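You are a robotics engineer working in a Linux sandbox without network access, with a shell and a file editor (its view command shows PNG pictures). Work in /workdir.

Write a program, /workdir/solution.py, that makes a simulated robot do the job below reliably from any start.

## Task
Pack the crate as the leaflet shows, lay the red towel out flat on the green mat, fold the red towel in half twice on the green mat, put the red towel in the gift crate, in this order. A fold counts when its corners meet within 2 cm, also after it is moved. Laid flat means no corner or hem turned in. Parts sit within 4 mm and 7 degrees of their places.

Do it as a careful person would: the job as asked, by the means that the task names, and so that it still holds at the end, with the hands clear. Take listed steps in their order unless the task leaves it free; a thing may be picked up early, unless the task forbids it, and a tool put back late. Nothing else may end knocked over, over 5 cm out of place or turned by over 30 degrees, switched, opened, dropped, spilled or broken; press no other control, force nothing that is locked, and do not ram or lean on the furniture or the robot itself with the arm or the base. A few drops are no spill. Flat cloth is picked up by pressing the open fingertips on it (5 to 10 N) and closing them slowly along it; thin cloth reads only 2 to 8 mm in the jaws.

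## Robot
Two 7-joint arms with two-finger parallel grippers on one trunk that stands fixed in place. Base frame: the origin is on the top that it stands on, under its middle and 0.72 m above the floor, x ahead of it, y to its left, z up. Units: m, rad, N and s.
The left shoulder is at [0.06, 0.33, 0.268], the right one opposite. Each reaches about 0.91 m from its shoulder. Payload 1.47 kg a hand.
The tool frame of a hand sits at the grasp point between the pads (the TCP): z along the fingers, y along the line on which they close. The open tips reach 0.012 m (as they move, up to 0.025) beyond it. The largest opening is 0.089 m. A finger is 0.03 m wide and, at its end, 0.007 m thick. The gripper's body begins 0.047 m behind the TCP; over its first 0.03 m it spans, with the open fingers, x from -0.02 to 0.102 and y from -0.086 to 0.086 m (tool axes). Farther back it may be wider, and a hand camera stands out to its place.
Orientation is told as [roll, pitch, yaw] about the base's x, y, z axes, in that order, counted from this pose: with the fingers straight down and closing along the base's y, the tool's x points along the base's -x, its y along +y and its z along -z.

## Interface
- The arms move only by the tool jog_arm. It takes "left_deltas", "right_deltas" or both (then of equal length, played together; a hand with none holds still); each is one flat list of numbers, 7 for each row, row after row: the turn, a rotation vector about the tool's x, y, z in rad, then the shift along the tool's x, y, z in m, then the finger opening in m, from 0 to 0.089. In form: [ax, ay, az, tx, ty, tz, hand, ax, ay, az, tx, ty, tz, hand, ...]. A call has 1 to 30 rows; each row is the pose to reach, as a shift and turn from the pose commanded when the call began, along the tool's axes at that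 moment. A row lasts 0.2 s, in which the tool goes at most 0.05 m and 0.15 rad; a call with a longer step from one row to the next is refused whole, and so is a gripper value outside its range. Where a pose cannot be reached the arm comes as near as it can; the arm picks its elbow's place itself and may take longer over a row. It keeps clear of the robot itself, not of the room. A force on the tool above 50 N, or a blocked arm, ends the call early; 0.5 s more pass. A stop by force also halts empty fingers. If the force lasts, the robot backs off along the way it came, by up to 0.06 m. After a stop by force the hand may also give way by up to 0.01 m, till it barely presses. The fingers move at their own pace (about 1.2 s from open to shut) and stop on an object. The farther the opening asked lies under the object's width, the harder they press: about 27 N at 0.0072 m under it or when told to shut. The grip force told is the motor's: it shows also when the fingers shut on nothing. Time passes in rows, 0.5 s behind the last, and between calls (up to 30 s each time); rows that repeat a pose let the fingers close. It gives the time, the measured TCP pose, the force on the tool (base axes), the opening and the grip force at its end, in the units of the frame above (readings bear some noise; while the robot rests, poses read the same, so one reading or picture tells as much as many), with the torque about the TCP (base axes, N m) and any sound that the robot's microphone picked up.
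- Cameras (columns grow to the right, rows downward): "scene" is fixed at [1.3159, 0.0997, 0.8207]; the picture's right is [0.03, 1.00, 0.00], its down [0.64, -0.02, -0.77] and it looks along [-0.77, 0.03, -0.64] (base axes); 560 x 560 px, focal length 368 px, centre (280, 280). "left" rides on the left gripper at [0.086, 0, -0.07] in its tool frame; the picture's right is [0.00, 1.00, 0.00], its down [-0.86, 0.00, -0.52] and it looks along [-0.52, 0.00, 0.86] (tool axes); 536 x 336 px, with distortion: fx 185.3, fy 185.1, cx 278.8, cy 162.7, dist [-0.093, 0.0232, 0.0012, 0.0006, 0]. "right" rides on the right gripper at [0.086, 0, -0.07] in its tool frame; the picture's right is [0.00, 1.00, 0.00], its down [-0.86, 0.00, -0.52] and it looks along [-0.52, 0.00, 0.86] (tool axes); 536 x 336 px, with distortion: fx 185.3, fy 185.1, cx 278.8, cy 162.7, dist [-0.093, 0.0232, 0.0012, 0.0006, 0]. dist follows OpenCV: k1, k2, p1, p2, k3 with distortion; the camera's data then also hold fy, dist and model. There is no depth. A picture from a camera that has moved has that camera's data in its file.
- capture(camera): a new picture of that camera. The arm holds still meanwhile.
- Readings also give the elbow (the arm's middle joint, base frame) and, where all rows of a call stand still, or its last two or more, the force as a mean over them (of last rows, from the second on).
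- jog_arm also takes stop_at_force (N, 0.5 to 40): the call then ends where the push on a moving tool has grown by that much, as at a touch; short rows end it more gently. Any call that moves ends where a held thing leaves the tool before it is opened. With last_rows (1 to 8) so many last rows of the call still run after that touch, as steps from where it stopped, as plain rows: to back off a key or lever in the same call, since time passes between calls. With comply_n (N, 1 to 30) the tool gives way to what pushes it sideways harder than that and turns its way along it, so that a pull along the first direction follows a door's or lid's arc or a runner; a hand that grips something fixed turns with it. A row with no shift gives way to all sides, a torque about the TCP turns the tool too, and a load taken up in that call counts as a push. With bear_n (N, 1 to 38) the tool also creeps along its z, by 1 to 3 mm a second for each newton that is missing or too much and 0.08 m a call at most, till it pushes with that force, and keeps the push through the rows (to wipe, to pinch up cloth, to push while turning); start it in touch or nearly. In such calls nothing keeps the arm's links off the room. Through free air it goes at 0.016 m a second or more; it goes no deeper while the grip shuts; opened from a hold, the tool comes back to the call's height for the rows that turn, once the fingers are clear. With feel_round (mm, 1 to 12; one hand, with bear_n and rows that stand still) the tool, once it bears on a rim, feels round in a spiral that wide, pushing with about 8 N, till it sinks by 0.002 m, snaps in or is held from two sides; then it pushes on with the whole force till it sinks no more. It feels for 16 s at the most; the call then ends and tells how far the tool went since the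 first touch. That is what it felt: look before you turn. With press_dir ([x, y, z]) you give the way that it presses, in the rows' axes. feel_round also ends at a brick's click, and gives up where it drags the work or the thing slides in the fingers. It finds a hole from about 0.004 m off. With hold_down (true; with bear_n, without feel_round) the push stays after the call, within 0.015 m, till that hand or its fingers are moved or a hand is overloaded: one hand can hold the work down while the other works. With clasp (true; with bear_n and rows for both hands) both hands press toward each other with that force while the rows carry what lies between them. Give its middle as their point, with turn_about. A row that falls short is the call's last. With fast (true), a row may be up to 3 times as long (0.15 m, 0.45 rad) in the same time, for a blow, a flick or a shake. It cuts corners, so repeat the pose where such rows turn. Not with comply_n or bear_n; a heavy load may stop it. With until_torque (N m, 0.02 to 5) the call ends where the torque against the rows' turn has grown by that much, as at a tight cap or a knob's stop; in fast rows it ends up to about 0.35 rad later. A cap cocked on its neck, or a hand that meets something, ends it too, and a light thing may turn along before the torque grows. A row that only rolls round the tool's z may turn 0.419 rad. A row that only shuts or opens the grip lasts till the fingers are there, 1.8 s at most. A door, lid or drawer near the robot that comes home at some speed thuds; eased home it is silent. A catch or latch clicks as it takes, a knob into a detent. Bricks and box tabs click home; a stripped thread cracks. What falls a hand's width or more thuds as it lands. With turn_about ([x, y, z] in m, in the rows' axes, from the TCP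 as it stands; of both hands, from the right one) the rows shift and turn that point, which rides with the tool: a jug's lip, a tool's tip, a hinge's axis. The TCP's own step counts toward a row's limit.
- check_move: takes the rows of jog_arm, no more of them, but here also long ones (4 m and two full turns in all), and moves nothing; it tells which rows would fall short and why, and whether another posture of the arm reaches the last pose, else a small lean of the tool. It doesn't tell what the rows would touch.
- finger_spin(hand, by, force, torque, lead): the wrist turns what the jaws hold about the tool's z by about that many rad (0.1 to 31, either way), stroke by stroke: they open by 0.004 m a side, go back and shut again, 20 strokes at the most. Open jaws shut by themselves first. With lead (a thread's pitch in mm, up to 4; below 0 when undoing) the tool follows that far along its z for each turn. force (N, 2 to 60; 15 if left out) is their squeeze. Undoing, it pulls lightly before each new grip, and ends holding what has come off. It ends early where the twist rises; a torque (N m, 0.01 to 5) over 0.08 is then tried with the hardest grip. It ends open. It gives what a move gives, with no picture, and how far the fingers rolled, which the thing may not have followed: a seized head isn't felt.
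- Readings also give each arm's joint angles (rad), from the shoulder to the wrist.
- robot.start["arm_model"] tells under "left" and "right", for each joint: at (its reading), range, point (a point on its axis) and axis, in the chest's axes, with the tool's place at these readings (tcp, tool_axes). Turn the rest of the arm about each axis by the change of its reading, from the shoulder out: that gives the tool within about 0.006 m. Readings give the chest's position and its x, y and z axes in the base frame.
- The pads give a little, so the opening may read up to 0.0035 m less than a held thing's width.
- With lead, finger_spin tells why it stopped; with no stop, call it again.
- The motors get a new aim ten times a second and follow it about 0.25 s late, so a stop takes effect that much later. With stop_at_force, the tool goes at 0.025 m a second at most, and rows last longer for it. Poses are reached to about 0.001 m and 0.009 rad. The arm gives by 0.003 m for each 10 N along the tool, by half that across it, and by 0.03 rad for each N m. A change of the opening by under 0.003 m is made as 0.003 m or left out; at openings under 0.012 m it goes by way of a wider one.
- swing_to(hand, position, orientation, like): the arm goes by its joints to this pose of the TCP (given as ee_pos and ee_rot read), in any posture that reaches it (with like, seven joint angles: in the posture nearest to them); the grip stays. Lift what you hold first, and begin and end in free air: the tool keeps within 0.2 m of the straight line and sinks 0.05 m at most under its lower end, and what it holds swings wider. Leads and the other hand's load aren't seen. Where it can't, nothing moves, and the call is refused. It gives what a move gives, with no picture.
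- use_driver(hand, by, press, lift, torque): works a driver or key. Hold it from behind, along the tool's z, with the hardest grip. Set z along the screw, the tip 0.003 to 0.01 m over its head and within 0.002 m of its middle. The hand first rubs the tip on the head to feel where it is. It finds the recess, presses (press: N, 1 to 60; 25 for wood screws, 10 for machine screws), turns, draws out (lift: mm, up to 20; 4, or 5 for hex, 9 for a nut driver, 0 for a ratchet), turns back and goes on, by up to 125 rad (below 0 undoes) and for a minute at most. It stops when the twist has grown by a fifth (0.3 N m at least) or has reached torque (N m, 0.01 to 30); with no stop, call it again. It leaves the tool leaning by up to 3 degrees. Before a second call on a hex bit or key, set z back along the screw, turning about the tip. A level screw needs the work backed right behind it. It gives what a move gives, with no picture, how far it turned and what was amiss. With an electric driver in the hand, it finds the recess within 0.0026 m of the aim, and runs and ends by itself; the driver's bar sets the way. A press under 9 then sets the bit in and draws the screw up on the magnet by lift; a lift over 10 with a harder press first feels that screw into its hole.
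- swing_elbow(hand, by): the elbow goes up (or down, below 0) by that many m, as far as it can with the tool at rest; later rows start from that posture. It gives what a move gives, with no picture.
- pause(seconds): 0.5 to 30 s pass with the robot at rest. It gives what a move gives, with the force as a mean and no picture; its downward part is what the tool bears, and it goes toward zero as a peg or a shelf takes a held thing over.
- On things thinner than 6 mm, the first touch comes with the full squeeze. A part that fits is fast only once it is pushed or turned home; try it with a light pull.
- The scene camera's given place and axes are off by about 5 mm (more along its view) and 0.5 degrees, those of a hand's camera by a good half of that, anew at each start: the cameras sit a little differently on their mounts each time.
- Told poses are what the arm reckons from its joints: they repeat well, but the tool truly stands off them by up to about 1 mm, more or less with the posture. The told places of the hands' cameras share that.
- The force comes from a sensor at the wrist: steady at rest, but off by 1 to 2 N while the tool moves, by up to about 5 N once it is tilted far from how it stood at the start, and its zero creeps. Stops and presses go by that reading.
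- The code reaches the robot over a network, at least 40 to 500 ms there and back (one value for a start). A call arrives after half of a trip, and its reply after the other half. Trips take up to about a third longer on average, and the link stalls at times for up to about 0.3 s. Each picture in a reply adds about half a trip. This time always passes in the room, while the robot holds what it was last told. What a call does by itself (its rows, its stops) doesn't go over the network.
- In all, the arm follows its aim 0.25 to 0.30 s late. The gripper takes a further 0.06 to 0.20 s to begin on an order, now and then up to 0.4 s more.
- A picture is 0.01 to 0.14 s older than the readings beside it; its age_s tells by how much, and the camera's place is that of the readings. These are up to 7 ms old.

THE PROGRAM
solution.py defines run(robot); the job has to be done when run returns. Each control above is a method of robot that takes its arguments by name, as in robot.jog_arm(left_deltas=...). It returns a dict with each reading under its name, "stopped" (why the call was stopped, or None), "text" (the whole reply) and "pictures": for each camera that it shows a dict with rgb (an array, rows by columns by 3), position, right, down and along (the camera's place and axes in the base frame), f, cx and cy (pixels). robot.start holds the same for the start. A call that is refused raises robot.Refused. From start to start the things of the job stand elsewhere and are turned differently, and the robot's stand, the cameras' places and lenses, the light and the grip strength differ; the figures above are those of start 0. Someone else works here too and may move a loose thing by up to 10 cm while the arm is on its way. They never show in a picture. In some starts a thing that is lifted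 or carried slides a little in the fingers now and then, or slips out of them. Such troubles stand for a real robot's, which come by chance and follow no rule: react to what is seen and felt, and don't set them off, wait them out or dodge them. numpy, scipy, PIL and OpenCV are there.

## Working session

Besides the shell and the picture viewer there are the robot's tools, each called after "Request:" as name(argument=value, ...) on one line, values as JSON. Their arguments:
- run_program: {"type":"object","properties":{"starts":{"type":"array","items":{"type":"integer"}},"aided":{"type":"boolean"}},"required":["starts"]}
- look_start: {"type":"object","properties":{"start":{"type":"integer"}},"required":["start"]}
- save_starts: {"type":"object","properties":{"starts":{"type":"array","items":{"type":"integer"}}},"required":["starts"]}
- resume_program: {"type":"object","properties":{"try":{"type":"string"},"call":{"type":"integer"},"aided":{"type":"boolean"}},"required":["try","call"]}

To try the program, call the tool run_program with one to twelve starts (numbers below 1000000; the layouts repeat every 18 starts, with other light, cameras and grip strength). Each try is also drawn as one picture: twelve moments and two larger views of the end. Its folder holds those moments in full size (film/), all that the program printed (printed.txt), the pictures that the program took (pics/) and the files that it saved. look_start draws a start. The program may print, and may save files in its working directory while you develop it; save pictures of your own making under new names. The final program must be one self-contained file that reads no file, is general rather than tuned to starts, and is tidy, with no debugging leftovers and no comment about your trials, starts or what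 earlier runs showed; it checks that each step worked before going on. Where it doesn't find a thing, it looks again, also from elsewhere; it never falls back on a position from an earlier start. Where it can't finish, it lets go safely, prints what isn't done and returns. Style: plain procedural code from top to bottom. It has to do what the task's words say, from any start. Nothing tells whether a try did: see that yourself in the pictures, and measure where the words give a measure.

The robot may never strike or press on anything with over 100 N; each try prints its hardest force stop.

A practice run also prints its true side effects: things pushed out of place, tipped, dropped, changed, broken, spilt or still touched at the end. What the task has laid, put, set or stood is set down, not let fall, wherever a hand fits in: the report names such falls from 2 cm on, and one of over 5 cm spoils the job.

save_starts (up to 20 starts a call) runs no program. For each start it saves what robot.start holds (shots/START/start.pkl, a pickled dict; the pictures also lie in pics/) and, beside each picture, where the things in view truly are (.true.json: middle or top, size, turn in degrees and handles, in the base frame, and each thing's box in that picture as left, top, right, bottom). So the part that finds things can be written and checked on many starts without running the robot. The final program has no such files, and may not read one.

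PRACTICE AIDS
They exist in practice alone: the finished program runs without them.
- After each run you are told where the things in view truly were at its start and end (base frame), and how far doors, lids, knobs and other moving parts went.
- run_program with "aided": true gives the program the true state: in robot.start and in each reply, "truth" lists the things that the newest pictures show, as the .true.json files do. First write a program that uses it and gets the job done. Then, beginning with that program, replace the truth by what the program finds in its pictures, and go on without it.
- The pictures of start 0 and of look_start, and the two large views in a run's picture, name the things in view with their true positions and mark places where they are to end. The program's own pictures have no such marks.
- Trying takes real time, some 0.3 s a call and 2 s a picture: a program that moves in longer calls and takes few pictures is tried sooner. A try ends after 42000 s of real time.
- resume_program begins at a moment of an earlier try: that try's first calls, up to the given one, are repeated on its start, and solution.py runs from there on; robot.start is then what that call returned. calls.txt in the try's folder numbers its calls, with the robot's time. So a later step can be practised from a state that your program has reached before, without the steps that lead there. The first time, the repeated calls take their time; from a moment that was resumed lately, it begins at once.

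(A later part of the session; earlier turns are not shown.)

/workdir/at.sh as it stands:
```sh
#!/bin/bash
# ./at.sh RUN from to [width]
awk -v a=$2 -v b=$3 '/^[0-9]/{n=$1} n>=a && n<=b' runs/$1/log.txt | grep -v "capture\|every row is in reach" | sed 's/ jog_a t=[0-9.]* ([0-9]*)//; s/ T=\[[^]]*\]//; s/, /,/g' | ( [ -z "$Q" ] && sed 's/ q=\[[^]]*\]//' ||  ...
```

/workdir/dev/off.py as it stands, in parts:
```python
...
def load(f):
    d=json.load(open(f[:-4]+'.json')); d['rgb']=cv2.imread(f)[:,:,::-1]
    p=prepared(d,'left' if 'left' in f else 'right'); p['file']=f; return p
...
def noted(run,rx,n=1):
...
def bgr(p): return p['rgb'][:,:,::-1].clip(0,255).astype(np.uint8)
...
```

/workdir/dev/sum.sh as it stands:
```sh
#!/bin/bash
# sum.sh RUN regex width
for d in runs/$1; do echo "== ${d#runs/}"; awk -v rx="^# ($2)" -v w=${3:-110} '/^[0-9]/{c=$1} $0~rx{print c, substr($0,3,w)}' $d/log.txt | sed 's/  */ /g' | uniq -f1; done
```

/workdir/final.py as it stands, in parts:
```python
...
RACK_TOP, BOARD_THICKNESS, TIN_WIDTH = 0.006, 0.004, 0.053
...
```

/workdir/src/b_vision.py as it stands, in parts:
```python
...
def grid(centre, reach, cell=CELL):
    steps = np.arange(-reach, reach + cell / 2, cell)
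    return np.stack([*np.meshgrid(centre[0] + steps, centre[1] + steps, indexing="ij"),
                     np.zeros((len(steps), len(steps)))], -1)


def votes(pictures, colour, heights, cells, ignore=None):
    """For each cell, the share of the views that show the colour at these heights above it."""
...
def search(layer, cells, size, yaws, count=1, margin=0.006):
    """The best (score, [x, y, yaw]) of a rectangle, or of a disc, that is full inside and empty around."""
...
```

```bash
cd /workdir && sed -n 318,347p src/d_pack.py; dev/sum.sh 141_start1033 'TROUBLE|located|stood|IN |plan|greeting|second|PACKED' 170; ./at.sh 141_start1033 262 312 150
```

```text
        note("check", name, aside, (seen - place) * 1e3, round(share, 2), part(name))
        if share > 0.5 and norm((seen - place)[:2]) < 0.008:
            return True
    return False


def put_board(name, flip):
    """Sets a board into its slots. If it does not go in, it is stood on the crate's floor for a new grip."""
    below = SIZES[name][2] - GRIP_DEPTH
    z, height = DIVIDER_TOP + 0.022 + below, None
    slots = state["chance"].normal(size=(700, 3)) * [1.3, 1, 2.4 * SIZES[name][0]]
    slots, belief = slots * np.geomspace(0.0005, 0.0013, len(slots))[:, None], np.ones(len(slots))
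    for _ in range(6):
        look_at_crate(lambda: grip_pose(place_in_crate(name), z, flip), height)
        note("hold", part(name), pose("left")[0])
        if slide_in(name, flip, slots, belief):
            break
        height, belief = z if name in DIVIDERS else CARRY_HEIGHT, belief ** 0.7
        stand("left", name, shifted(state["crate"], 0, BAY_Y, 0.45), FLOOR, height=height)
        set_fingers("left", 0.012)
        move("left", at_height(aim("left")[0], FLOOR + below))
        grip_part("left", name, BOARD_THICKNESS)
        note("regripped", part(name))
    else:
        raise Trouble(f"the {name} did not go in")
    release("left")
    if not stands_in_place(name):
        raise Trouble(f"the {name} does not stand in its place")


== 141_start1033
34 greeting board [ 0.45 -0.2362 4.621 ] 0.22
47 stood [([0.54, -0.067, 0.028], -90.0, 0, 0.003)]
59 located [ 0.54 -0.0667 0.0287] [-0.0019 -0.0108 0.9999] [([0.54, -0.067, 0.028], -90.0, 0, 0.003)]
78 IN long divider 0.0056 [ 0.5598 -0.6053 -0.0621]
93 stood [([0.58, -0.285, 0.031], -180.0, 0, 0.006), ([0.539, -0.066, 0.028], -90.0, 0, 0.003)]
105 located [ 0.539 -0.066 0.0278] [-0.0013 0.0031 -1. ] [([0.58, -0.285, 0.031], -180.0, 0, 0.006), ([0.539, -0.066, 0.028], -90.0, 0, 0.003)]
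118 IN first short divider 0.0048 [ 0.3888 -0.0614 -0.1937]
125 second short divider [ 0.5544 -0.2227 3.1516] 0.0
125 TROUBLE the second short divider is not where it was
135 located [ 0.5813 -0.2834 0.0336] [ 0.0046 0.0028 -1. ] [([0.58, -0.285, 0.031], -180.0, 0, 0.006), ([0.601, 0.477, 0.03], 180.0, 0, 0.005)]
137 second short divider [ 0.5848 -0.2836 -0.0035] 0.86
147 stood [([0.54, -0.07, 0.028], -90.0, 0, 0.003), ([0.601, 0.477, 0.03], 180.0, 0, 0.005)]
159 located [ 0.5395 -0.0698 0.0283] [-0.0111 0.008 0.9999] [([0.54, -0.07, 0.028], -90.0, 0, 0.003), ([0.601, 0.477, 0.03], 180.0, 0, 0.005)]
164 second short divider [ 0.5401 -0.0691 1.5706] 0.98
177 IN second short divider 0.005 [ 0.7287 0.6037 -0.0632]
193 stood [([0.537, -0.066, 0.038], 125.0, 0, 0.003)]
203 located [ 0.5363 -0.0655 0.0371] [ 0.0389 -0.0245 0.9989] [([0.537, -0.066, 0.038], 125.0, 0, 0.003)]
229 stood [([0.539, -0.065, 0.034], 21.0, 0, 0.003)]
239 located [ 0.5387 -0.0656 0.034 ] [ 0.0038 0.0066 -1. ] [([0.539, -0.065, 0.034], 21.0, 0, 0.003)]
265 stood [([0.537, -0.065, 0.036], 77.0, 0, 0.003)]
279 located [ 0.5379 -0.0652 0.0347] [-0.0059 0.0159 -0.9999] [([0.537, -0.065, 0.036], 77.0, 0, 0.003)]
295 greeting board [ 0.4484 -0.2309 4.6709] 0.27
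295 TROUBLE the greeting board is not where it was
300 TROUBLE stopped in row 7 (left hand): the force on the tool passed its limit at 56 N (the readings are from after the stop); the commanded pose is now the measured one
305 TROUBLE stopped in row 5 (left hand): the force on the tool passed its limit at 73 N (the readings are from after the stop); the commanded pose is now the measured one
310 TROUBLE stopped in row 5 (left hand): the force on the tool passed its limit at 67 N (the readings are from after the stop); the commanded pose is now the measured one
320 located [ 0.4472 -0.227 0.0523] [-0.1862 -0.5747 0.7969] [([0.69, -0.255, 0.049], 90.0, 0, 0.006)]
328 located [ 0.41 -0.3131 0.0721] [-0.8319 0.2428 -0.499 ] [([0.69, -0.255, 0.049], 90.0, 0, 0.006)]
336 located [ 0.4176 -0.2479 0.0179] [ 0.6262 -0.771 0.1159] [([0.69, -0.255, 0.049], 90.0, 0, 0.006)]
344 located [ 0.4285 -0.4066 0.0528] [-0.5714 0.1777 -0.8012] [([0.69, -0.255, 0.049], 90.0, 0, 0.006)]
354 located [ 0.6898 -0.2543 0.0678] [-0.0114 0.0127 -0.9999] [([0.69, -0.255, 0.049], 90.0, 0, 0.006)]
362 located [ 0.6914 -0.2539 0.0484] [ 0.0004 -0.0075 1. ] [([0.69, -0.255, 0.049], 90.0, 0, 0.006)]
365 greeting board [ 0.6915 -0.2549 1.5665] 0.95
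373 stood [([0.54, -0.113, 0.005], 0.0, 90, 0.003)]
389 located [ 0.5398 -0.1127 0.0057] [-0.0061 0.9998 0.0202] [([0.54, -0.113, 0.005], 0.0, 90, 0.003)]
394 plan 1 [('(-143,-125,21)', np.float64(0.3)), ('(-50,0,144)', np.float64(0.22)), ('(-109,0,179)', np.float64(0.16))]
415 stood [([0.54, -0.065, 0.046], 0.0, 2, 0.003)]
427 located [ 0.5402 -0.0653 0.0451] [0.0036 0.0324 0.9995] [([0.54, -0.065, 0.046], 0.0, 2, 0.003)]
429 greeting board [ 0.5387 -0.0659 0.0251] 0.57
445 IN greeting board 0.0222 [ 1.4571 -0.3867 0.0217]
452 PACKED
479 TROUBLE the towel hangs in a bunch ('(0,-10,580) (86,-28,430) (6,-85,596) (44,-87,659)', 0.11, 0.725)
515 TROUBLE the towel hangs in a bunch ('(115,-16,627) (84,-64,643) (0,-78,438) (90,-12,431)', 0.12, 0.707)
547 TROUBLE the towel hangs in a bunch ('(34,-64,586) (38,-83,645) (-18,-80,447) (16,-74,438)', 0.12, 0.68)
579 TROUBLE the towel hangs in a bunch ('(21,-89,565) (90,-33,543) (74,-41,425) (6,-92,445)', 0.11, 0.727)
262 r n=14 p=[0.5405,-0.0642,0.098] r=[0.0,0.203,3.136] F=[0.5,0.3,-0.5] w=0.0525 g=22.0  
263 r n=30 p=[0.5396,-0.0647,0.0654] r=[0.002,0.202,3.138] F=[-0.2,0.1,0.5] w=0.0525 g=21.7 {'stop_at_force': 3.0} ["stopped in row 18 (right hand): t
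264 r n=1 p=[0.5396,-0.0647,0.0653] r=[0.0,0.202,3.138] F=[0.3,0.3,0.5] w=0.0611 g=0.1  
265 r n=4 p=[0.5256,-0.0645,0.1345] r=[0.0,0.202,3.138] F=[-0.1,0.3,0.4] w=0.0611 g=0.1  
# stood [([0.537,-0.065,0.036],77.0,0,0.003)]
266 r n=18 p=[0.3795,-0.415,0.3402] r=[0.002,0.0,2.88] F=[0.5,0.1,0.5] w=0.0611 g=0.0  
267 swing t=544.4 (1) r n=0 p=[0.38,-0.4147,0.34] r=[0.005,0.0,2.88] F=[0.4,0.2,0.4] w=0.0611 g=0.1 {'by': 0.3} ['right hand out of reach,approached a
268 pause t=546.0 (1) l n=0 p=[0.1792,0.7754,0.3404] r=[0.003,0.0,-1.835] F=[-0.5,-0.2,0.5] w=0.0592 g=0.1 {'seconds': 1.0} 
268 pause t=546.0 (1) r n=0 p=[0.38,-0.4148,0.3401] r=[0.005,0.0,2.88] F=[0.2,0.3,0.3] w=0.0611 g=0.0 {'seconds': 1.0} 
269 l n=30 p=[0.5491,0.0571,0.3421] r=[0.0,-0.004,0.63] F=[-0.4,-0.2,0.5] w=0.0888 g=0.1  
270 l n=8 p=[0.5388,-0.0648,0.1616] r=[0.0,0.002,0.249] F=[-0.5,-0.3,0.5] w=0.0888 g=0.0  
272 l n=12 p=[0.539,-0.065,0.1616] r=[0.0,0.0,1.707] F=[-0.7,-0.4,0.4] w=0.0888 g=0.1  
274 l n=12 p=[0.5395,-0.0646,0.1608] r=[0.003,0.002,-3.081] F=[-0.4,-0.3,0.5] w=0.0888 g=0.0  
276 l n=12 p=[0.5393,-0.0653,0.1601] r=[0.0,0.0,-1.632] F=[-0.4,0.0,0.8] w=0.0888 g=0.0  
277 swing t=566.8 (1) l n=0 p=[0.5393,-0.0652,0.1604] r=[0.002,0.0,-1.632] F=[-0.4,-0.1,0.7] w=0.0888 g=0.0 {'by': 0.3} ['left hand out of reach,appro
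278 pause t=568.4 (1) l n=0 p=[0.5393,-0.0652,0.1603] r=[0.002,0.0,-1.632] F=[-0.4,0.1,0.7] w=0.0888 g=0.1 {'seconds': 1.0} 
278 pause t=568.4 (1) r n=0 p=[0.38,-0.4147,0.3401] r=[0.005,0.0,2.88] F=[0.2,0.2,0.2] w=0.0611 g=0.1 {'seconds': 1.0} 
# spotted cocoa tin 0.66 0.88
# located [ 0.5379 -0.0652  0.0347] [-0.0059  0.0159 -0.9999] [([0.537,-0.065,0.036],77.0,0,0.003)]
# rim [ 0.5376 -0.0652] 0.83
281 l n=20 p=[0.5378,-0.0648,0.139] r=[-0.004,0.0,2.452] F=[-0.2,0.0,0.8] w=0.0888 g=0.1  
# cocoa tin [ 0.5376 -0.0657] 0.79 2.45 0.0 [([0.537,-0.065,0.036],77.0,0,0.003)]
283 l n=1 p=[0.5369,-0.0653,0.1051] r=[-0.004,0.0,2.452] F=[-0.4,-0.3,0.6] w=0.0749 g=0.1  
284 l n=9 p=[0.5376,-0.0662,0.0646] r=[-0.004,0.0,2.452] F=[-0.5,-0.1,0.4] w=0.0749 g=0.1 {'stop_at_force': 3.0} 
285 l n=1 p=[0.5377,-0.0661,0.0648] r=[-0.002,0.0,2.452] F=[-0.3,-0.1,0.7] w=0.052 g=18.9  
287 l n=21 p=[0.5934,0.5185,0.1419] r=[0.0,0.0,3.138] F=[-0.4,-0.3,-0.1] w=0.052 g=19.5  
# crate [ 689.1879  438.8175 4712.0909] 0.64
289 l n=1 p=[0.593,0.5186,0.1344] r=[0.0,-0.002,3.138] F=[-0.4,0.0,-0.3] w=0.052 g=19.4  
290 l n=24 p=[0.5939,0.5184,0.0666] r=[0.002,-0.002,3.138] F=[-0.2,-0.4,1.0] w=0.052 g=19.2 {'stop_at_force': 3.0} ["stopped in row 24 (left hand): th
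# cocoa tin down -0.0004
291 l n=1 p=[0.593,0.5191,0.0665] r=[0.0,0.0,3.14] F=[-0.5,1.9,0.5] w=0.0589 g=0.0  
292 l n=4 p=[0.5929,0.518,0.1372] r=[0.002,0.0,3.138] F=[-0.4,-0.4,0.7] w=0.0592 g=0.1  
# crate [ 689.0528  436.9669 4720.3809] 0.68
# check cocoa tin [0.75 0.75] 0.83 [([0.592,0.517,0.038],117.0,0,0.005)]
294 l n=26 p=[0.4521,-0.2372,0.1378] r=[0.002,0.0,1.482] F=[-0.4,-0.4,0.9] w=0.0253 g=0.0  
# greeting board [ 0.4484 -0.2309  4.6709] 0.27
# TROUBLE the greeting board is not where it was
296 l n=1 p=[0.4516,-0.2362,0.1372] r=[0.004,0.0,1.483] F=[0.8,-0.5,1.6] w=0.0339 g=0.0  
297 l n=4 p=[0.4509,-0.2364,0.2058] r=[0.002,-0.002,1.482] F=[-0.2,-0.4,0.3] w=0.0339 g=0.0  
298 l n=14 p=[0.4142,-0.1948,0.1928] r=[-0.167,-0.04,-0.042] F=[-8.5,7.7,41.9] w=0.0883 g=0.0  
300 l n=12 p=[0.4237,-0.1937,0.1921] r=[-0.232,0.019,0.468] F=[-1.2,1.8,5.8] w=0.0893 g=0.4  ['stops so far: 1,the hardest at 56 N','stopped in row 7 
# TROUBLE stopped in row 7 (left hand): the force on the tool passed its limit at 56 N (the readings are from after the stop); the commanded pose is n
301 l n=1 p=[0.4242,-0.1932,0.1923] r=[-0.234,0.009,0.483] F=[0.0,0.2,5.6] w=0.0888 g=0.1  ['stops so far: 1,the hardest at 56 N']
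302 l n=4 p=[0.416,-0.1787,0.2562] r=[-0.229,0.002,0.489] F=[-0.6,-0.5,0.4] w=0.0883 g=0.0  ['stops so far: 1,the hardest at 56 N']
303 l n=8 p=[0.4176,-0.1918,0.1855] r=[-0.047,0.007,-0.026] F=[-9.8,11.6,38.8] w=0.0888 g=1.1  ['stops so far: 1,the hardest at 56 N']
305 l n=12 p=[0.4172,-0.1914,0.183] r=[-0.094,0.052,0.299] F=[1.3,0.5,2.9] w=0.0888 g=0.3  ['stops so far: 2,the hardest at 73 N','stopped in row 5 (l
# TROUBLE stopped in row 5 (left hand): the force on the tool passed its limit at 73 N (the readings are from after the stop); the commanded pose is n
306 l n=1 p=[0.4139,-0.1935,0.1827] r=[-0.079,0.035,0.306] F=[-1.1,0.2,0.4] w=0.0883 g=0.1  ['stops so far: 2,the hardest at 73 N']
307 l n=4 p=[0.4146,-0.1876,0.2521] r=[-0.079,0.038,0.307] F=[-0.6,-0.3,0.5] w=0.0883 g=0.1  ['stops so far: 2,the hardest at 73 N']
308 l n=6 p=[0.4145,-0.1952,0.1853] r=[-0.024,0.004,-0.03] F=[-6.4,8.3,34.3] w=0.0893 g=1.5  ['stops so far: 2,the hardest at 73 N']
310 l n=12 p=[0.4152,-0.193,0.1716] r=[-0.023,0.044,0.26] F=[-1.3,0.6,4.0] w=0.0883 g=0.0  ['stops so far: 3,the hardest at 73 N','stopped in row 5 (l
# TROUBLE stopped in row 5 (left hand): the force on the tool passed its limit at 67 N (the readings are from after the stop); the commanded pose is n
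311 l n=1 p=[0.4155,-0.1928,0.1717] r=[-0.023,0.04,0.26] F=[-1.5,0.7,3.8] w=0.0888 g=0.1  ['stops so far: 3,the hardest at 73 N']
312 l n=4 p=[0.4172,-0.1908,0.2397] r=[-0.018,0.037,0.264] F=[-0.3,0.1,0.4] w=0.0883 g=0.0  ['stops so far: 3,the hardest at 73 N']
```

```bash
cd /workdir && cat src/c_things.py; for r in 141_start1033 141_start1069 140_start1033; do dev/sum.sh $r 'long div|first short|notch|greeting|found|right mount|spotted|rack' 170 | head -16; done
```

```text
# ---------------------------------------------------------------- the things of the job

# The crate in its own frame: x across it, y from the back with the pocket to the front.
RIM, FLOOR, WALL = 0.0415, 0.005, 0.0056
HALF_WIDTH, HALF_DEPTH = 0.1178, 0.1347
GROOVE, RIB = 0.0054, 0.0058
SIDE_GROOVES_Y, BACK_GROOVES_X = -0.0557, 0.039
POCKET_HALF_WIDTH, POCKET_Y = 0.0288, -0.1431
BAY_Y = 0.041           # the middle of the large compartment

MAT_SIZE, MAT_TOP, MAT_GREEN = (0.456, 0.346), 0.003, np.array([0.68, 1.0, 0.79])
RACK_TOP, BOARD_THICKNESS, TIN_WIDTH = 0.006, 0.004, 0.053

# Boards: colour, length and height. Tins: colour and height.
BOARDS = {"long divider": ("blue", 0.234, 0.05), "first short divider": ("yellow", 0.088, 0.05),
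          "second short divider": ("yellow", 0.088, 0.05), "greeting board": ("white", 0.056, 0.085)}
DIVIDERS, DIVIDER_TOP = list(BOARDS)[:3], FLOOR + 0.05
TINS = {"tea tin": ("green", 0.070), "candle tin": ("pink", 0.062), "cocoa tin": ("purple", 0.066)}
PART_COLOURS = {name: data[0] for name, data in (BOARDS | TINS).items()}
SIZES = ({name: np.array([length, BOARD_THICKNESS, height]) for name, (_, length, height) in BOARDS.items()}
         | {name: np.array([TIN_WIDTH, TIN_WIDTH, height]) for name, (_, height) in TINS.items()})
SEATS = {name: 0.0215 if name == "greeting board" else FLOOR for name in SIZES}     # the heights of their feet

# Where the leaflet puts them: x, y and yaw in the crate's frame. A short divider's notch is ahead.
CELLS_X, CELLS_Y = 0.0794, -0.0963
PLACES = {"long divider": (0.0, SIDE_GROOVES_Y, 0.0),
          "first short divider": (-BACK_GROOVES_X, -0.0899, np.pi / 2),
          "second short divider": (BACK_GROOVES_X, -0.0899, np.pi / 2),
          "tea tin": (CELLS_X, CELLS_Y, 0.0), "candle tin": (0.0, CELLS_Y, 0.0),
          "cocoa tin": (-CELLS_X, CELLS_Y, 0.0), "greeting board": (0.0, POCKET_Y, 0.0)}


def crate_outline():
    """The edges of the light top of the crate's walls, ribs and pocket."""
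    edges = []

    def add(start, end, outward, spacing=0.018):
        outward = at_height(outward, 0)
        edges.extend(edge(at_height(start, RIM), at_height(end, RIM), outward, outward, spacing))

    x, y, groove_y = HALF_WIDTH, HALF_DEPTH, SIDE_GROOVES_Y
    for side in (-1, 1):
        add((side * x, 0.005 - y), (side * x, groove_y - 0.012), (-side, 0))
        add((side * x, groove_y + 0.012), (side * x, y - 0.005), (-side, 0))
        add((side * (x + WALL), -y), (side * (x + WALL), y), (side, 0))
        add((side * (x - 0.005), -y), (side * (BACK_GROOVES_X + 0.012), -y), (0, 1))
        add((side * x, -y - WALL), (side * (POCKET_HALF_WIDTH + 0.008), -y - WALL), (0, -1))
        add((side * POCKET_HALF_WIDTH, -y - WALL), (side * POCKET_HALF_WIDTH, -y - 2 * WALL), (-side, 0))
        add((-POCKET_HALF_WIDTH, POCKET_Y + side * WALL / 2), (POCKET_HALF_WIDTH, POCKET_Y + side * WALL / 2),
            (0, -side), 0.01)
        for rib in (-1, 1):
            for off, facing in ((rib * GROOVE / 2, -rib), (rib * (GROOVE / 2 + RIB), rib)):
                add((side * x, groove_y + off), (side * (x - RIB), groove_y + off), (0, facing))
                add((side * BACK_GROOVES_X + off, -y), (side * BACK_GROOVES_X + off, RIB - y), (facing, 0))
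    add((0.012 - BACK_GROOVES_X, -y), (BACK_GROOVES_X - 0.012, -y), (0, 1))
    add((0.005 - x, y), (x - 0.005, y), (0, -1))
    add((-x, y + WALL), (x, y + WALL), (0, 1))
    return np.array(edges)


def part_outline(name, foot):
    length, width, height = SIZES[name]
    if name in BOARDS:
        return prism(rectangle(length, width), foot, foot + height, 0.008)
    return prism([width / 2 * along(k * np.pi / 18) for k in range(36)], foot, foot + height, 0.012)


def edge_colour(name):
    """The tea tin and the greeting board may stand before their own colour: the mat's and the table's."""
    return None if name in ("tea tin", "greeting board") else PART_COLOURS[name]


def mat_outline():
    return prism(rectangle(*MAT_SIZE), 0.0, MAT_TOP, 0.02)


def shifted(place, x, y, yaw=0.0):
    """A place (x, y, yaw) that is given in the frame of another."""
    return np.r_[(at_height(place, 0) + turn(place[2] * UP) @ [x, y, 0])[:2], place[2] + yaw]


def way(u, v):
    """A level vector: u along the mat toward the robot's left, v across it away from the robot."""
    return u * along(state["mat"][2]) + v * along(state["mat"][2] - np.pi / 2)


def on_mat(u, v, z=0.0):
    return at_height(state["mat"], MAT_TOP + z) + way(u, v)


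def pixels_of(picture, outline, place):
    """The part of a picture that an upright convex solid covers."""
    origin, axes = level_frame(place)
    corners = cv2.convexHull(project(picture, origin + outline[:, 0] @ axes.T).astype(np.int32))
    mask = cv2.fillConvexPoly(np.zeros(picture["free"].shape, np.uint8), corners, 1)
    return cv2.dilate(mask, np.ones((7, 7))) > 0


def mat_pixels(picture):
    corners = [at_height(shifted(state["mat"], *corner), MAT_TOP) for corner in rectangle(*MAT_SIZE)]
    rim = [a + share * (b - a) for a, b in zip(corners, corners[1:] + corners) for share in np.arange(0, 1, 0.05)]
    mask = np.zeros(picture["free"].shape, np.uint8)
    cv2.fillPoly(mask, [project(picture, np.array(rim)).astype(np.int32)], 1)
    return cv2.dilate(mask, np.ones((7, 7))) > 0


# ---------------------------------------------------------------- finding them

WORK_AREA = ((0.35, 0.05), 0.85)
HALF_TURN = np.radians(np.arange(0, 180, 3))


def spot_mat(pictures):
    cells = grid(*WORK_AREA)
    layer = votes(pictures, "green", [MAT_TOP], cells) + votes(pictures, "red", [MAT_TOP], cells)
    score, guess = search(layer, cells, MAT_SIZE, HALF_TURN)[0]
    return fit(pictures, mat_outline(), "green", guess, (6, 4, 3))[0] if score > 0.5 else None


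def balance_colours(pictures):
    """Takes each camera's colour cast out of its pictures, with the mat's green as the measure."""
    for hand in HANDS:
        greens = [picture["rgb"][mat_pixels(picture) & coloured(picture, "green")]
                  for picture in pictures if picture["hand"] == hand]
        if sum(map(len, greens)) > 2000:
            green = np.median(np.concatenate(greens), 0)
            state["gains"][hand] = state["gains"][hand] * MAT_GREEN * green[1] / green
    return [prepared(picture["raw"], picture["hand"]) for picture in pictures]


def spot_crate(pictures, area=WORK_AREA):
    cells = grid(*area)
    size = (2 * (HALF_WIDTH + WALL), 2 * (HALF_DEPTH + WALL))
    score, guess = search(votes(pictures, "wood", [RIM], cells), cells, size, HALF_TURN)[0]
    return guess if score > 0.3 else None


def spot_tin(pictures, name, area=WORK_AREA):
    colour, height = TINS[name]
    cells = grid(*area)
    layer = votes(pictures, colour, [height], cells, mat_pixels if colour == "green" else None)
    score, guess = search(layer, cells, (TIN_WIDTH,), [0.0])[0]
    return guess if score > 0.35 else None


def spot_boards(pictures, name, area=WORK_AREA, yaws=HALF_TURN, count=1):
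    colour, length, height = BOARDS[name]
    cells = grid(*area)
    layer = votes(pictures, colour, RACK_TOP + height * np.array([0.4, 0.6, 0.8]), cells)
    found = search(layer, cells, (length, 0.01), yaws, count, margin=0.01)
    return [guess for score, guess in found if score > 0.2]


def spot_rack(pictures, area=WORK_AREA):
    """The rack's middle and the long divider's place, if that stands there with the short ones beside it."""
    for long in spot_boards(pictures, "long divider", area):
        shorts = spot_boards(pictures, "first short divider", (long, 0.2), [long[2]], 2)
        if shorts:
            return np.r_[(long[:2] + np.mean(shorts, 0)[:2]) / 2, long[2]], long
    return None


# ---------------------------------------------------------------- finding a part that may lie any way

def own_colour(picture, name):
    """How much each pixel has a part's colour. On the mat, the tea tin shows by its tint and its label."""
    own = coloured(picture, PART_COLOURS[name])
    mat = ndimage.binary_erosion(mat_pixels(picture), iterations=4, border_value=1)
    if name != "tea tin" or not (own & mat).any():
        return own
    tint = cv2.blur(picture["rgb"] / (picture["rgb"][..., 1:2] + 1), (3, 3))
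    unlike = np.linalg.norm(tint - np.median(tint[own & mat], 0), axis=-1)
    label = mat & (picture["hsv"][..., 1] < 0.3) & (picture["hsv"][..., 2] > 0.5)
    return np.clip(unlike / 0.06 - 0.2, 0, 1) * (own | label)


def telltale(picture, name):
    """The pixels that give a part away: its colour, or the greeting's heart."""
    if name == "greeting board":
        labels = ndimage.label(coloured(picture, "heart") & (picture["hsv"][..., 2] > 0.35))[0]
        return ndimage.maximum_filter((np.bincount(labels.ravel()) < 400)[labels], 5)
    pixels = coloured(picture, PART_COLOURS[name]) & (own_colour(picture, name) > 0.95)
    return ndimage.binary_opening(pixels, iterations=3 if name in TINS else 1)


def likeness(pictures, name, middles, axes, gap):
    """For each pose of a part: how much of its outline has its colour within and another one without."""
    length, width, height = SIZES[name]
    corners = rectangle(length, width) if name in BOARDS else [0.512 * width * along(k * np.pi / 6) for k in range(12)]
    outline = prism(corners, -height / 2, height / 2, 0.018)
    outline[:, 1] = (outline[:, 2] + outline[:, 3]) * np.minimum(gap, 0.4 * SIZES[name])
    points, outward, face, other = np.einsum("nij,skj->knsi", axes, outline, optimize=True)
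    points = points + middles[:, None]
    rarity, clear_step = 0.2 if name == "greeting board" else 0.8, 12 if name in TINS else 30
    total, count = 0.0, 0.05 * len(outline) * len(pictures)
    for picture in pictures:
        inner, outer = (sample(picture["layers"], project(picture, points + side * outward)) for side in (-1, 1))
        sight = camera(picture)[0] - points
        seen = (((sight * face).sum(-1) > 0) != ((sight * other).sum(-1) > 0)) * inner[..., 4] * outer[..., 4]
        step = np.tanh(np.linalg.norm(inner[..., :3] - outer[..., :3], axis=-1) / clear_step)
        total = total + (seen * step * inner[..., 3] * (1 - rarity * outer[..., 3])).sum(1)
        count = count + seen.sum(1)
    return total / count * (points[..., 2].min(1) > -0.003 - gap)


def spot_pose(pictures, name, around, reach):
    """The score, middle and axes of a part: the best of many poses are kept and varied, ever more finely."""
    chance = state["chance"]
    for picture in pictures:
        picture["layers"] = np.dstack([picture["rgb"], own_colour(picture, name), picture["free"]])
    cells = np.concatenate([grid(around, reach, 0.006) + z * UP for z in np.arange(0.006, 0.06, 0.008)])
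    seen = sum(sample(np.dstack([telltale(picture, name) & picture["free"], picture["free"]]), project(picture, cells))
               for picture in pictures)
    odds = (seen[..., 0] / (seen[..., 1] + 0.5)).ravel().astype(float) ** 6 + 1e-12
    middles = chance.choice(cells.reshape(-1, 3), 8000, p=odds / odds.sum())
    axes = Rotation.random(len(middles), chance).as_matrix()
    swing = np.minimum(50, 3 / SIZES[name][[2, 0, 0]])
    for gap in np.geomspace(0.008, 0.002, 20):
        scores = likeness(pictures, name, middles, axes, gap) * (abs(middles[:, 2] - 0.035) < 0.04)
        best = np.argsort(-scores)[:int(16000 * gap)]
        parents = np.resize(best, 900)
        change = gap * chance.normal(size=(2, 900, 3)) * chance.random((900, 1))
        change[:, :len(best)] = 0.0
        middles = middles[parents] + change[0]
        axes = axes[parents] @ Rotation.from_rotvec(swing * change[1]).as_matrix()
    guess = np.r_[middles[0], turn_between(np.eye(3), axes[0])]
    values, share = fit(pictures, part_outline(name, -SIZES[name][2] / 2), edge_colour(name), guess, (3, 2), free_frame)
    note("spotted", name, round(scores.max(), 2), round(share, 2))
    return scores.max(), *free_frame(values)


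def marks(name):
    """Points, from a part's middle, at which its colour is missing: its label, slots, notch or writing."""
    if name in TINS:
        return np.array([at_height(TIN_WIDTH / 2 * along(k / 3), z) for k in range(19) for z in (-0.012, -0.018)])
    xs, zs = {"blue": ([-0.039, 0.039], [0.006, 0.012, 0.018]), "yellow": ([0.034], [-0.006, -0.012, -0.018]),
              "white": (np.arange(-0.016, 0.017, 0.002), np.arange(0.016, 0.034, 0.002))}[PART_COLOURS[name]]
    return np.array(list(product(xs, [0.0], zs)))


def right_way_round(pictures, name, middle, axes):
    """Of the axes that give the same outline, those that fit the part's marks. A tin's y is made level."""
    def colour_at_marks(way):
        return sum(sample(contrast(picture, PART_COLOURS[name]), project(picture, middle + marks(name) @ way.T)).sum()
                   for picture in pictures)

    if name in TINS:
        level = unit(np.cross(axes[:, 2], UP))
        axes = np.array([np.cross(level, axes[:, 2]), level, axes[:, 2]]).T
    ways = [axes * signs for signs in ([1, 1, 1], [-1, -1, 1], [1, -1, -1], [-1, 1, -1])]
    return min((way for way in ways if way[2, 2] > -0.85), key=colour_at_marks)
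== 141_start1033
25 found tea tin [ 0.81 -0.3225 0. ]
25 found candle tin [ 0.63 -0.4025 0. ]
25 found cocoa tin [ 0.76 -0.2175 0. ]
34 long divider [ 0.6518 -0.344 0.0011] 0.6
34 right mount [ 0.6508 -0.3437 -0.0063] [ 2.1081 0.4173 2.3178 -2.5651 -6.2445 3.8279]
34 first short divider [ 0.5816 -0.2227 0.0028] 0.86
34 first short divider [ 0.5544 -0.2227 0.01 ] 0.33
34 notch 726.72406 609.6681
34 greeting board [ 0.45 -0.2362 4.621 ] 0.22
39 long divider [ 0.6514 -0.3436 -0.0088] 0.89
59 spotted long divider 0.77 0.94
63 long divider [ 0.54 -0.0662 -1.5704] 0.81
85 first short divider [ 0.5809 -0.2238 3.1382] 0.9
105 spotted first short divider 0.67 0.98
109 first short divider [ 0.5398 -0.0657 1.5708] 1.0
== 141_start1069
25 found tea tin [ 0.7988 -0.325 0. ]
25 found candle tin [ 0.6288 -0.405 0. ]
25 found cocoa tin [ 0.7538 -0.22 0. ]
34 long divider [ 0.6491 -0.3435 -0.0092] 0.6
34 right mount [ 0.6495 -0.3446 -0.0054] [ 3.5661 1.1693 -5.7334 2.9161 3.5204 -3.323 ]
34 first short divider [ 0.5802 -0.2227 0.0077] 0.71
34 first short divider [ 0.5805 -0.2835 0.0018] 0.73
34 notch 869.8363 926.98334
34 greeting board [ 0.6903 -0.2545 1.5614] 0.78
39 long divider [ 0.6494 -0.3439 -0.0092] 0.77
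61 spotted long divider 0.81 0.94
65 long divider [ 0.5394 -0.0652 -1.5715] 0.92
87 first short divider [ 0.579 -0.2241 0.0078] 0.74
105 spotted first short divider 0.68 0.92
109 first short divider [ 0.5398 -0.0611 1.5788] 0.81
== 140_start1033
23 found tea tin [ 0.8075 -0.3225 0. ]
23 found candle tin [ 0.6325 -0.4025 0. ]
23 found cocoa tin [ 0.7575 -0.2175 0. ]
32 long divider [ 0.6525 -0.3439 -0.0005] 0.69
32 right mount [ 0.6512 -0.3438 -0.003 ] [ 1.2571 0.8853 2.2911 1.2371 -2.0237 1.3889]
32 first short divider [ 0.5818 -0.2229 0.0057] 0.85
32 first short divider [ 0.6162 -0.2226 0.0021] 0.3
32 notch 390.17767 858.2722
32 greeting board [ 0.7002 -0.2161 1.5419] 0.18
35 long divider [ 0.6526 -0.3439 -0.0052] 1.0
54 spotted long divider 0.78 0.92
56 long divider [ 0.5412 -0.0688 1.5733] 0.9
73 first short divider [ 0.5804 -0.2237 -0.0006] 0.95
92 spotted first short divider 0.7 0.96
95 first short divider [ 0.5411 -0.0643 1.5735] 0.83
```

```bash
cd /workdir && cat dev/off.py && sed -n '/^def votes/,/^def edge/p' src/b_vision.py && ./at.sh 141_start1033 24 36 150; ls runs/141_start1033/pics | head -40 | tr '\n' ' '; cat pics.py
```

```text
import sys; sys.path.insert(0,'/workdir')
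from dev.h import *
import json,os
from mont import mont
state.update(mount={h:np.zeros(6) for h in HANDS},gains={h:np.ones(3) for h in HANDS})
def load(f):
    d=json.load(open(f[:-4]+'.json')); d['rgb']=cv2.imread(f)[:,:,::-1]
    p=prepared(d,'left' if 'left' in f else 'right'); p['file']=f; return p
def loadrun(run): return [load(f) for f in sorted(glob.glob(f'/workdir/runs/{run}/pics/*.png')) if 'scene' not in f]
def truth(s):
    T={}
    for f in glob.glob(f'/workdir/shots/{s%18}/pics/*.true.json'):
        for t in json.load(open(f))['things']:
            p=np.array(t.get('centre',t.get('top'))); L=T.setdefault(t['name'],[])
            if not any(np.allclose(p,q) for q in L): L.append(p)
    return T
def overlay(pic,items,sc=2):
    im=cv2.resize(pic['rgb'][:,:,::-1].clip(0,255).astype(np.uint8),None,fx=sc,fy=sc,interpolation=cv2.INTER_CUBIC)
    for outline,frame,colour in items:
        v,f,q,n,w=find_edges(pic,outline,frame,colour,1.5); uv=project(pic,frame[0]+outline[:,0]@frame[1].T)
        for a,b,o in zip(uv[v],q[v],f[v]):
            cv2.circle(im,tuple(np.round((a+.5)*sc-.5).astype(int).tolist()),1,(255,0,0),-1)
            if o: cv2.circle(im,tuple(np.round((b+.5)*sc-.5).astype(int).tolist()),1,(0,0,255),-1)
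    return im
def noted(run,rx,n=1):
    "for each note that matches: (line, call, files of the last n captures)"
    fs=sorted(glob.glob(f'/workdir/runs/{run}/pics/*.png'),key=lambda f:int(os.path.basename(f).split('_')[0]))[3:]; k=0; out=[]
    cal=f'/workdir/dev/cal/{run.split("start")[1]}.pkl'
    cal=f'/workdir/runs/{run}/cal.pkl' if os.path.exists(f'/workdir/runs/{run}/cal.pkl') else cal
    if os.path.exists(cal): state.update(pickle.load(open(cal,'rb')))
    for l in open(f'/workdir/runs/{run}/log.txt'):
        if l[:1].isdigit(): call=int(l.split()[0]); k+=l.split()[1]=='capture'
        elif re.search(rx,l): out.append((l.strip(),call,fs[k-n:k]))
    return out
def bgr(p): return p['rgb'][:,:,::-1].clip(0,255).astype(np.uint8)
class R:
    def note(s,*a): print(*a[2:],end=' ')
state['robot']=R(); state['chance']=np.random.default_rng(0)
def votes(pictures, colour, heights, cells, ignore=None):
    """For each cell, the share of the views that show the colour at these heights above it."""
    hits, views = 0.0, 0.0
    for picture in pictures:
        free = picture["free"] & ~ignore(picture) if ignore else picture["free"]
        layers = np.dstack([coloured(picture, colour) & free, free])
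        for z in heights:
            seen = sample(layers, project(picture, cells + z * UP))
            hits, views = hits + seen[..., 0], views + seen[..., 1]
    return hits / np.maximum(views, 1.3 * len(heights))


def search(layer, cells, size, yaws, count=1, margin=0.006):
    """The best (score, [x, y, yaw]) of a rectangle, or of a disc, that is full inside and empty around."""
    offsets = grid((0, 0), norm(size) / 2 + 0.035)
    scores = []
    for yaw in yaws:
        local = offsets @ turn(yaw * UP)
        beyond = (np.max(np.abs(local[..., :2]) - np.array(size) / 2, -1) if len(size) == 2
                  else np.linalg.norm(local, axis=-1) - size[0] / 2)
        inside, around = beyond < 0.002, (beyond > margin) & (beyond < margin + 0.014)
        kernels = [inside / inside.sum() - side / side.sum()
                   for side in (around & (local[..., 1] > 0), around & (local[..., 1] < 0))]
        scores.append(np.min([cv2.filter2D(layer.astype(float), -1, kernel) for kernel in kernels], 0))
    best, which = np.max(scores, 0), np.argmax(scores, 0)
    found = []
    for _ in range(count):
        index = np.unravel_index(np.argmax(best), best.shape)
        found.append((best[index], np.r_[cells[index][:2], yaws[which[index]]]))
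        best[np.linalg.norm(cells - cells[index], axis=-1) < 0.045] = -1
    return found


# ---------------------------------------------------------------- fitting outlines to pictures

def edge(start, end, face, other, spacing, least=1):
24 l n=16 p=[0.7311,0.3743,0.1346] r=[0.004,0.349,-1.568] F=[0.1,0.4,-0.4] w=0.0888 g=0.0  
# crate [0.6898 0.4396 4.7115] 0.92 [ 1.9594  2.7317 -6.6479  3.3491 -2.7931  4.5558] 3
# mat [0.6649 0.0552 1.5702]
# found tea tin [ 0.81   -0.3225  0.    ]
# found candle tin [ 0.63   -0.4025  0.    ]
# found cocoa tin [ 0.76   -0.2175  0.    ]
27 r n=16 p=[0.5702,-0.2407,0.1646] r=[0.002,0.351,1.571] F=[-0.5,-0.6,0.4] w=0.0888 g=0.0  
30 r n=14 p=[0.5635,-0.2479,0.1947] r=[0.003,0.347,-3.14] F=[-0.3,0.5,0.0] w=0.0888 g=0.0  
33 r n=15 p=[0.6701,-0.3545,0.1443] r=[0.004,0.349,-1.567] F=[0.3,0.7,0.2] w=0.0888 g=0.1  
# long divider [ 0.6518 -0.344   0.0011] 0.6
# right mount [ 0.6508 -0.3437 -0.0063] [ 2.1081  0.4173  2.3178 -2.5651 -6.2445  3.8279]
# first short divider [ 0.5816 -0.2227  0.0028] 0.86
# first short divider [ 0.5544 -0.2227  0.01  ] 0.33
# notch 726.72406 609.6681
# greeting board [ 0.45   -0.2362  4.621 ] 0.22
35 l n=25 p=[0.1786,0.7741,0.3402] r=[-0.004,0.005,-1.831] F=[-0.2,0.0,0.0] w=0.0888 g=0.0  
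36 r n=30 p=[0.6501,-0.3441,0.1009] r=[-0.003,0.0,1.564] F=[0.0,0.0,-0.1] w=0.0248 g=0.0  
000_left.json 000_left.png 000_right.json 000_right.png 000_scene.json 000_scene.png 003_right.json 003_right.png 007_left.json 007_left.png 011_left.json 011_left.png 016_left.json 016_left.png 019_left.json 019_left.png 024_left.json 024_left.png 027_left.json 027_left.png 031_left.json 031_left.png 035_right.json 035_right.png 038_right.json 038_right.png 042_right.json 042_right.png 047_right.json 047_right.png 049_right.json 049_right.png 066_left.json 066_left.png 069_left.json 069_left.png 071_left.json 071_left.png 076_left.json 076_left.png "last N hand pictures of a run, in a grid -> viz/a.png"
import glob,cv2,sys,numpy as np
run,n=sys.argv[1],int(sys.argv[2]); cols=int(sys.argv[3]) if len(sys.argv)>3 else 3; skip=int(sys.argv[4]) if len(sys.argv)>4 else 0
fs=sorted(glob.glob(f'runs/{run}*/pics/*.png'),key=lambda f:int(f.split('/')[-1].split('_')[0]))
fs=fs[-n-skip:len(fs)-skip]
ims=[]
for f in fs:
    im=cv2.imread(f)
    im=cv2.resize(im[130:350,250:560],(536,336)) if 'scene' in f else im
    cv2.putText(im,f.split('/')[-1][:-4],(4,330),0,0.6,(0,255,255),2); ims.append(im)
ims+=[np.zeros_like(ims[0])]*(-len(ims)%cols)
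cv2.imwrite('viz/a.png',np.vstack([np.hstack(ims[i:i+cols]) for i in range(0,len(ims),cols)]))
```

```bash
cd /workdir/dev && cat > t22.py <<'E'
from off import *
rows=[]
for run in sys.argv[1:]:
    n=noted(run,r'^# notch',3)[0]; P=[load(f) for f in n[2]]
    cells=grid((0.62,-0.29),0.25)
    layer=votes(P,'yellow',RACK_TOP+0.05*np.array([0.4,0.6,0.8]),cells)
    print(search(layer,cells,(0.088,0.01),[0.0],4,margin=0.01))
    rows.append(np.hstack([bgr(p) for p in P]+[cv2.resize(np.dstack([layer*255]*3).astype(np.uint8),(336,336),interpolation=cv2.INTER_NEAREST)]))
cv2.imwrite('/workdir/viz/a.png',np.vstack(rows))
E
python t22.py 141_start1033 141_start1069; grep -n "def grid" -A6 ../src/b_vision.py
```

```text
[(np.float64(0.7088964637319403), array([ 0.58, -0.22,  0.  ])), (np.float64(0.4334310759997696), array([ 0.58 , -0.285,  0.   ])), (np.float64(0.35817246214123805), array([ 0.535, -0.22 ,  0.   ])), (np.float64(0.310630635456427), array([ 0.625, -0.22 ,  0.   ]))]
[(np.float64(0.7444252451205429), array([ 0.58, -0.22,  0.  ])), (np.float64(0.511006791602101), array([ 0.58 , -0.285,  0.   ])), (np.float64(0.3704796699066347), array([ 0.535, -0.22 ,  0.   ])), (np.float64(0.33667166552054323), array([ 0.625, -0.22 ,  0.   ]))]
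84:def grid(centre, reach, cell=CELL):
85-    steps = np.arange(-reach, reach + cell / 2, cell)
86-    return np.stack([*np.meshgrid(centre[0] + steps, centre[1] + steps, indexing="ij"),
87-                     np.zeros((len(steps), len(steps)))], -1)
88-
89-
90-def votes(pictures, colour, heights, cells, ignore=None):
```

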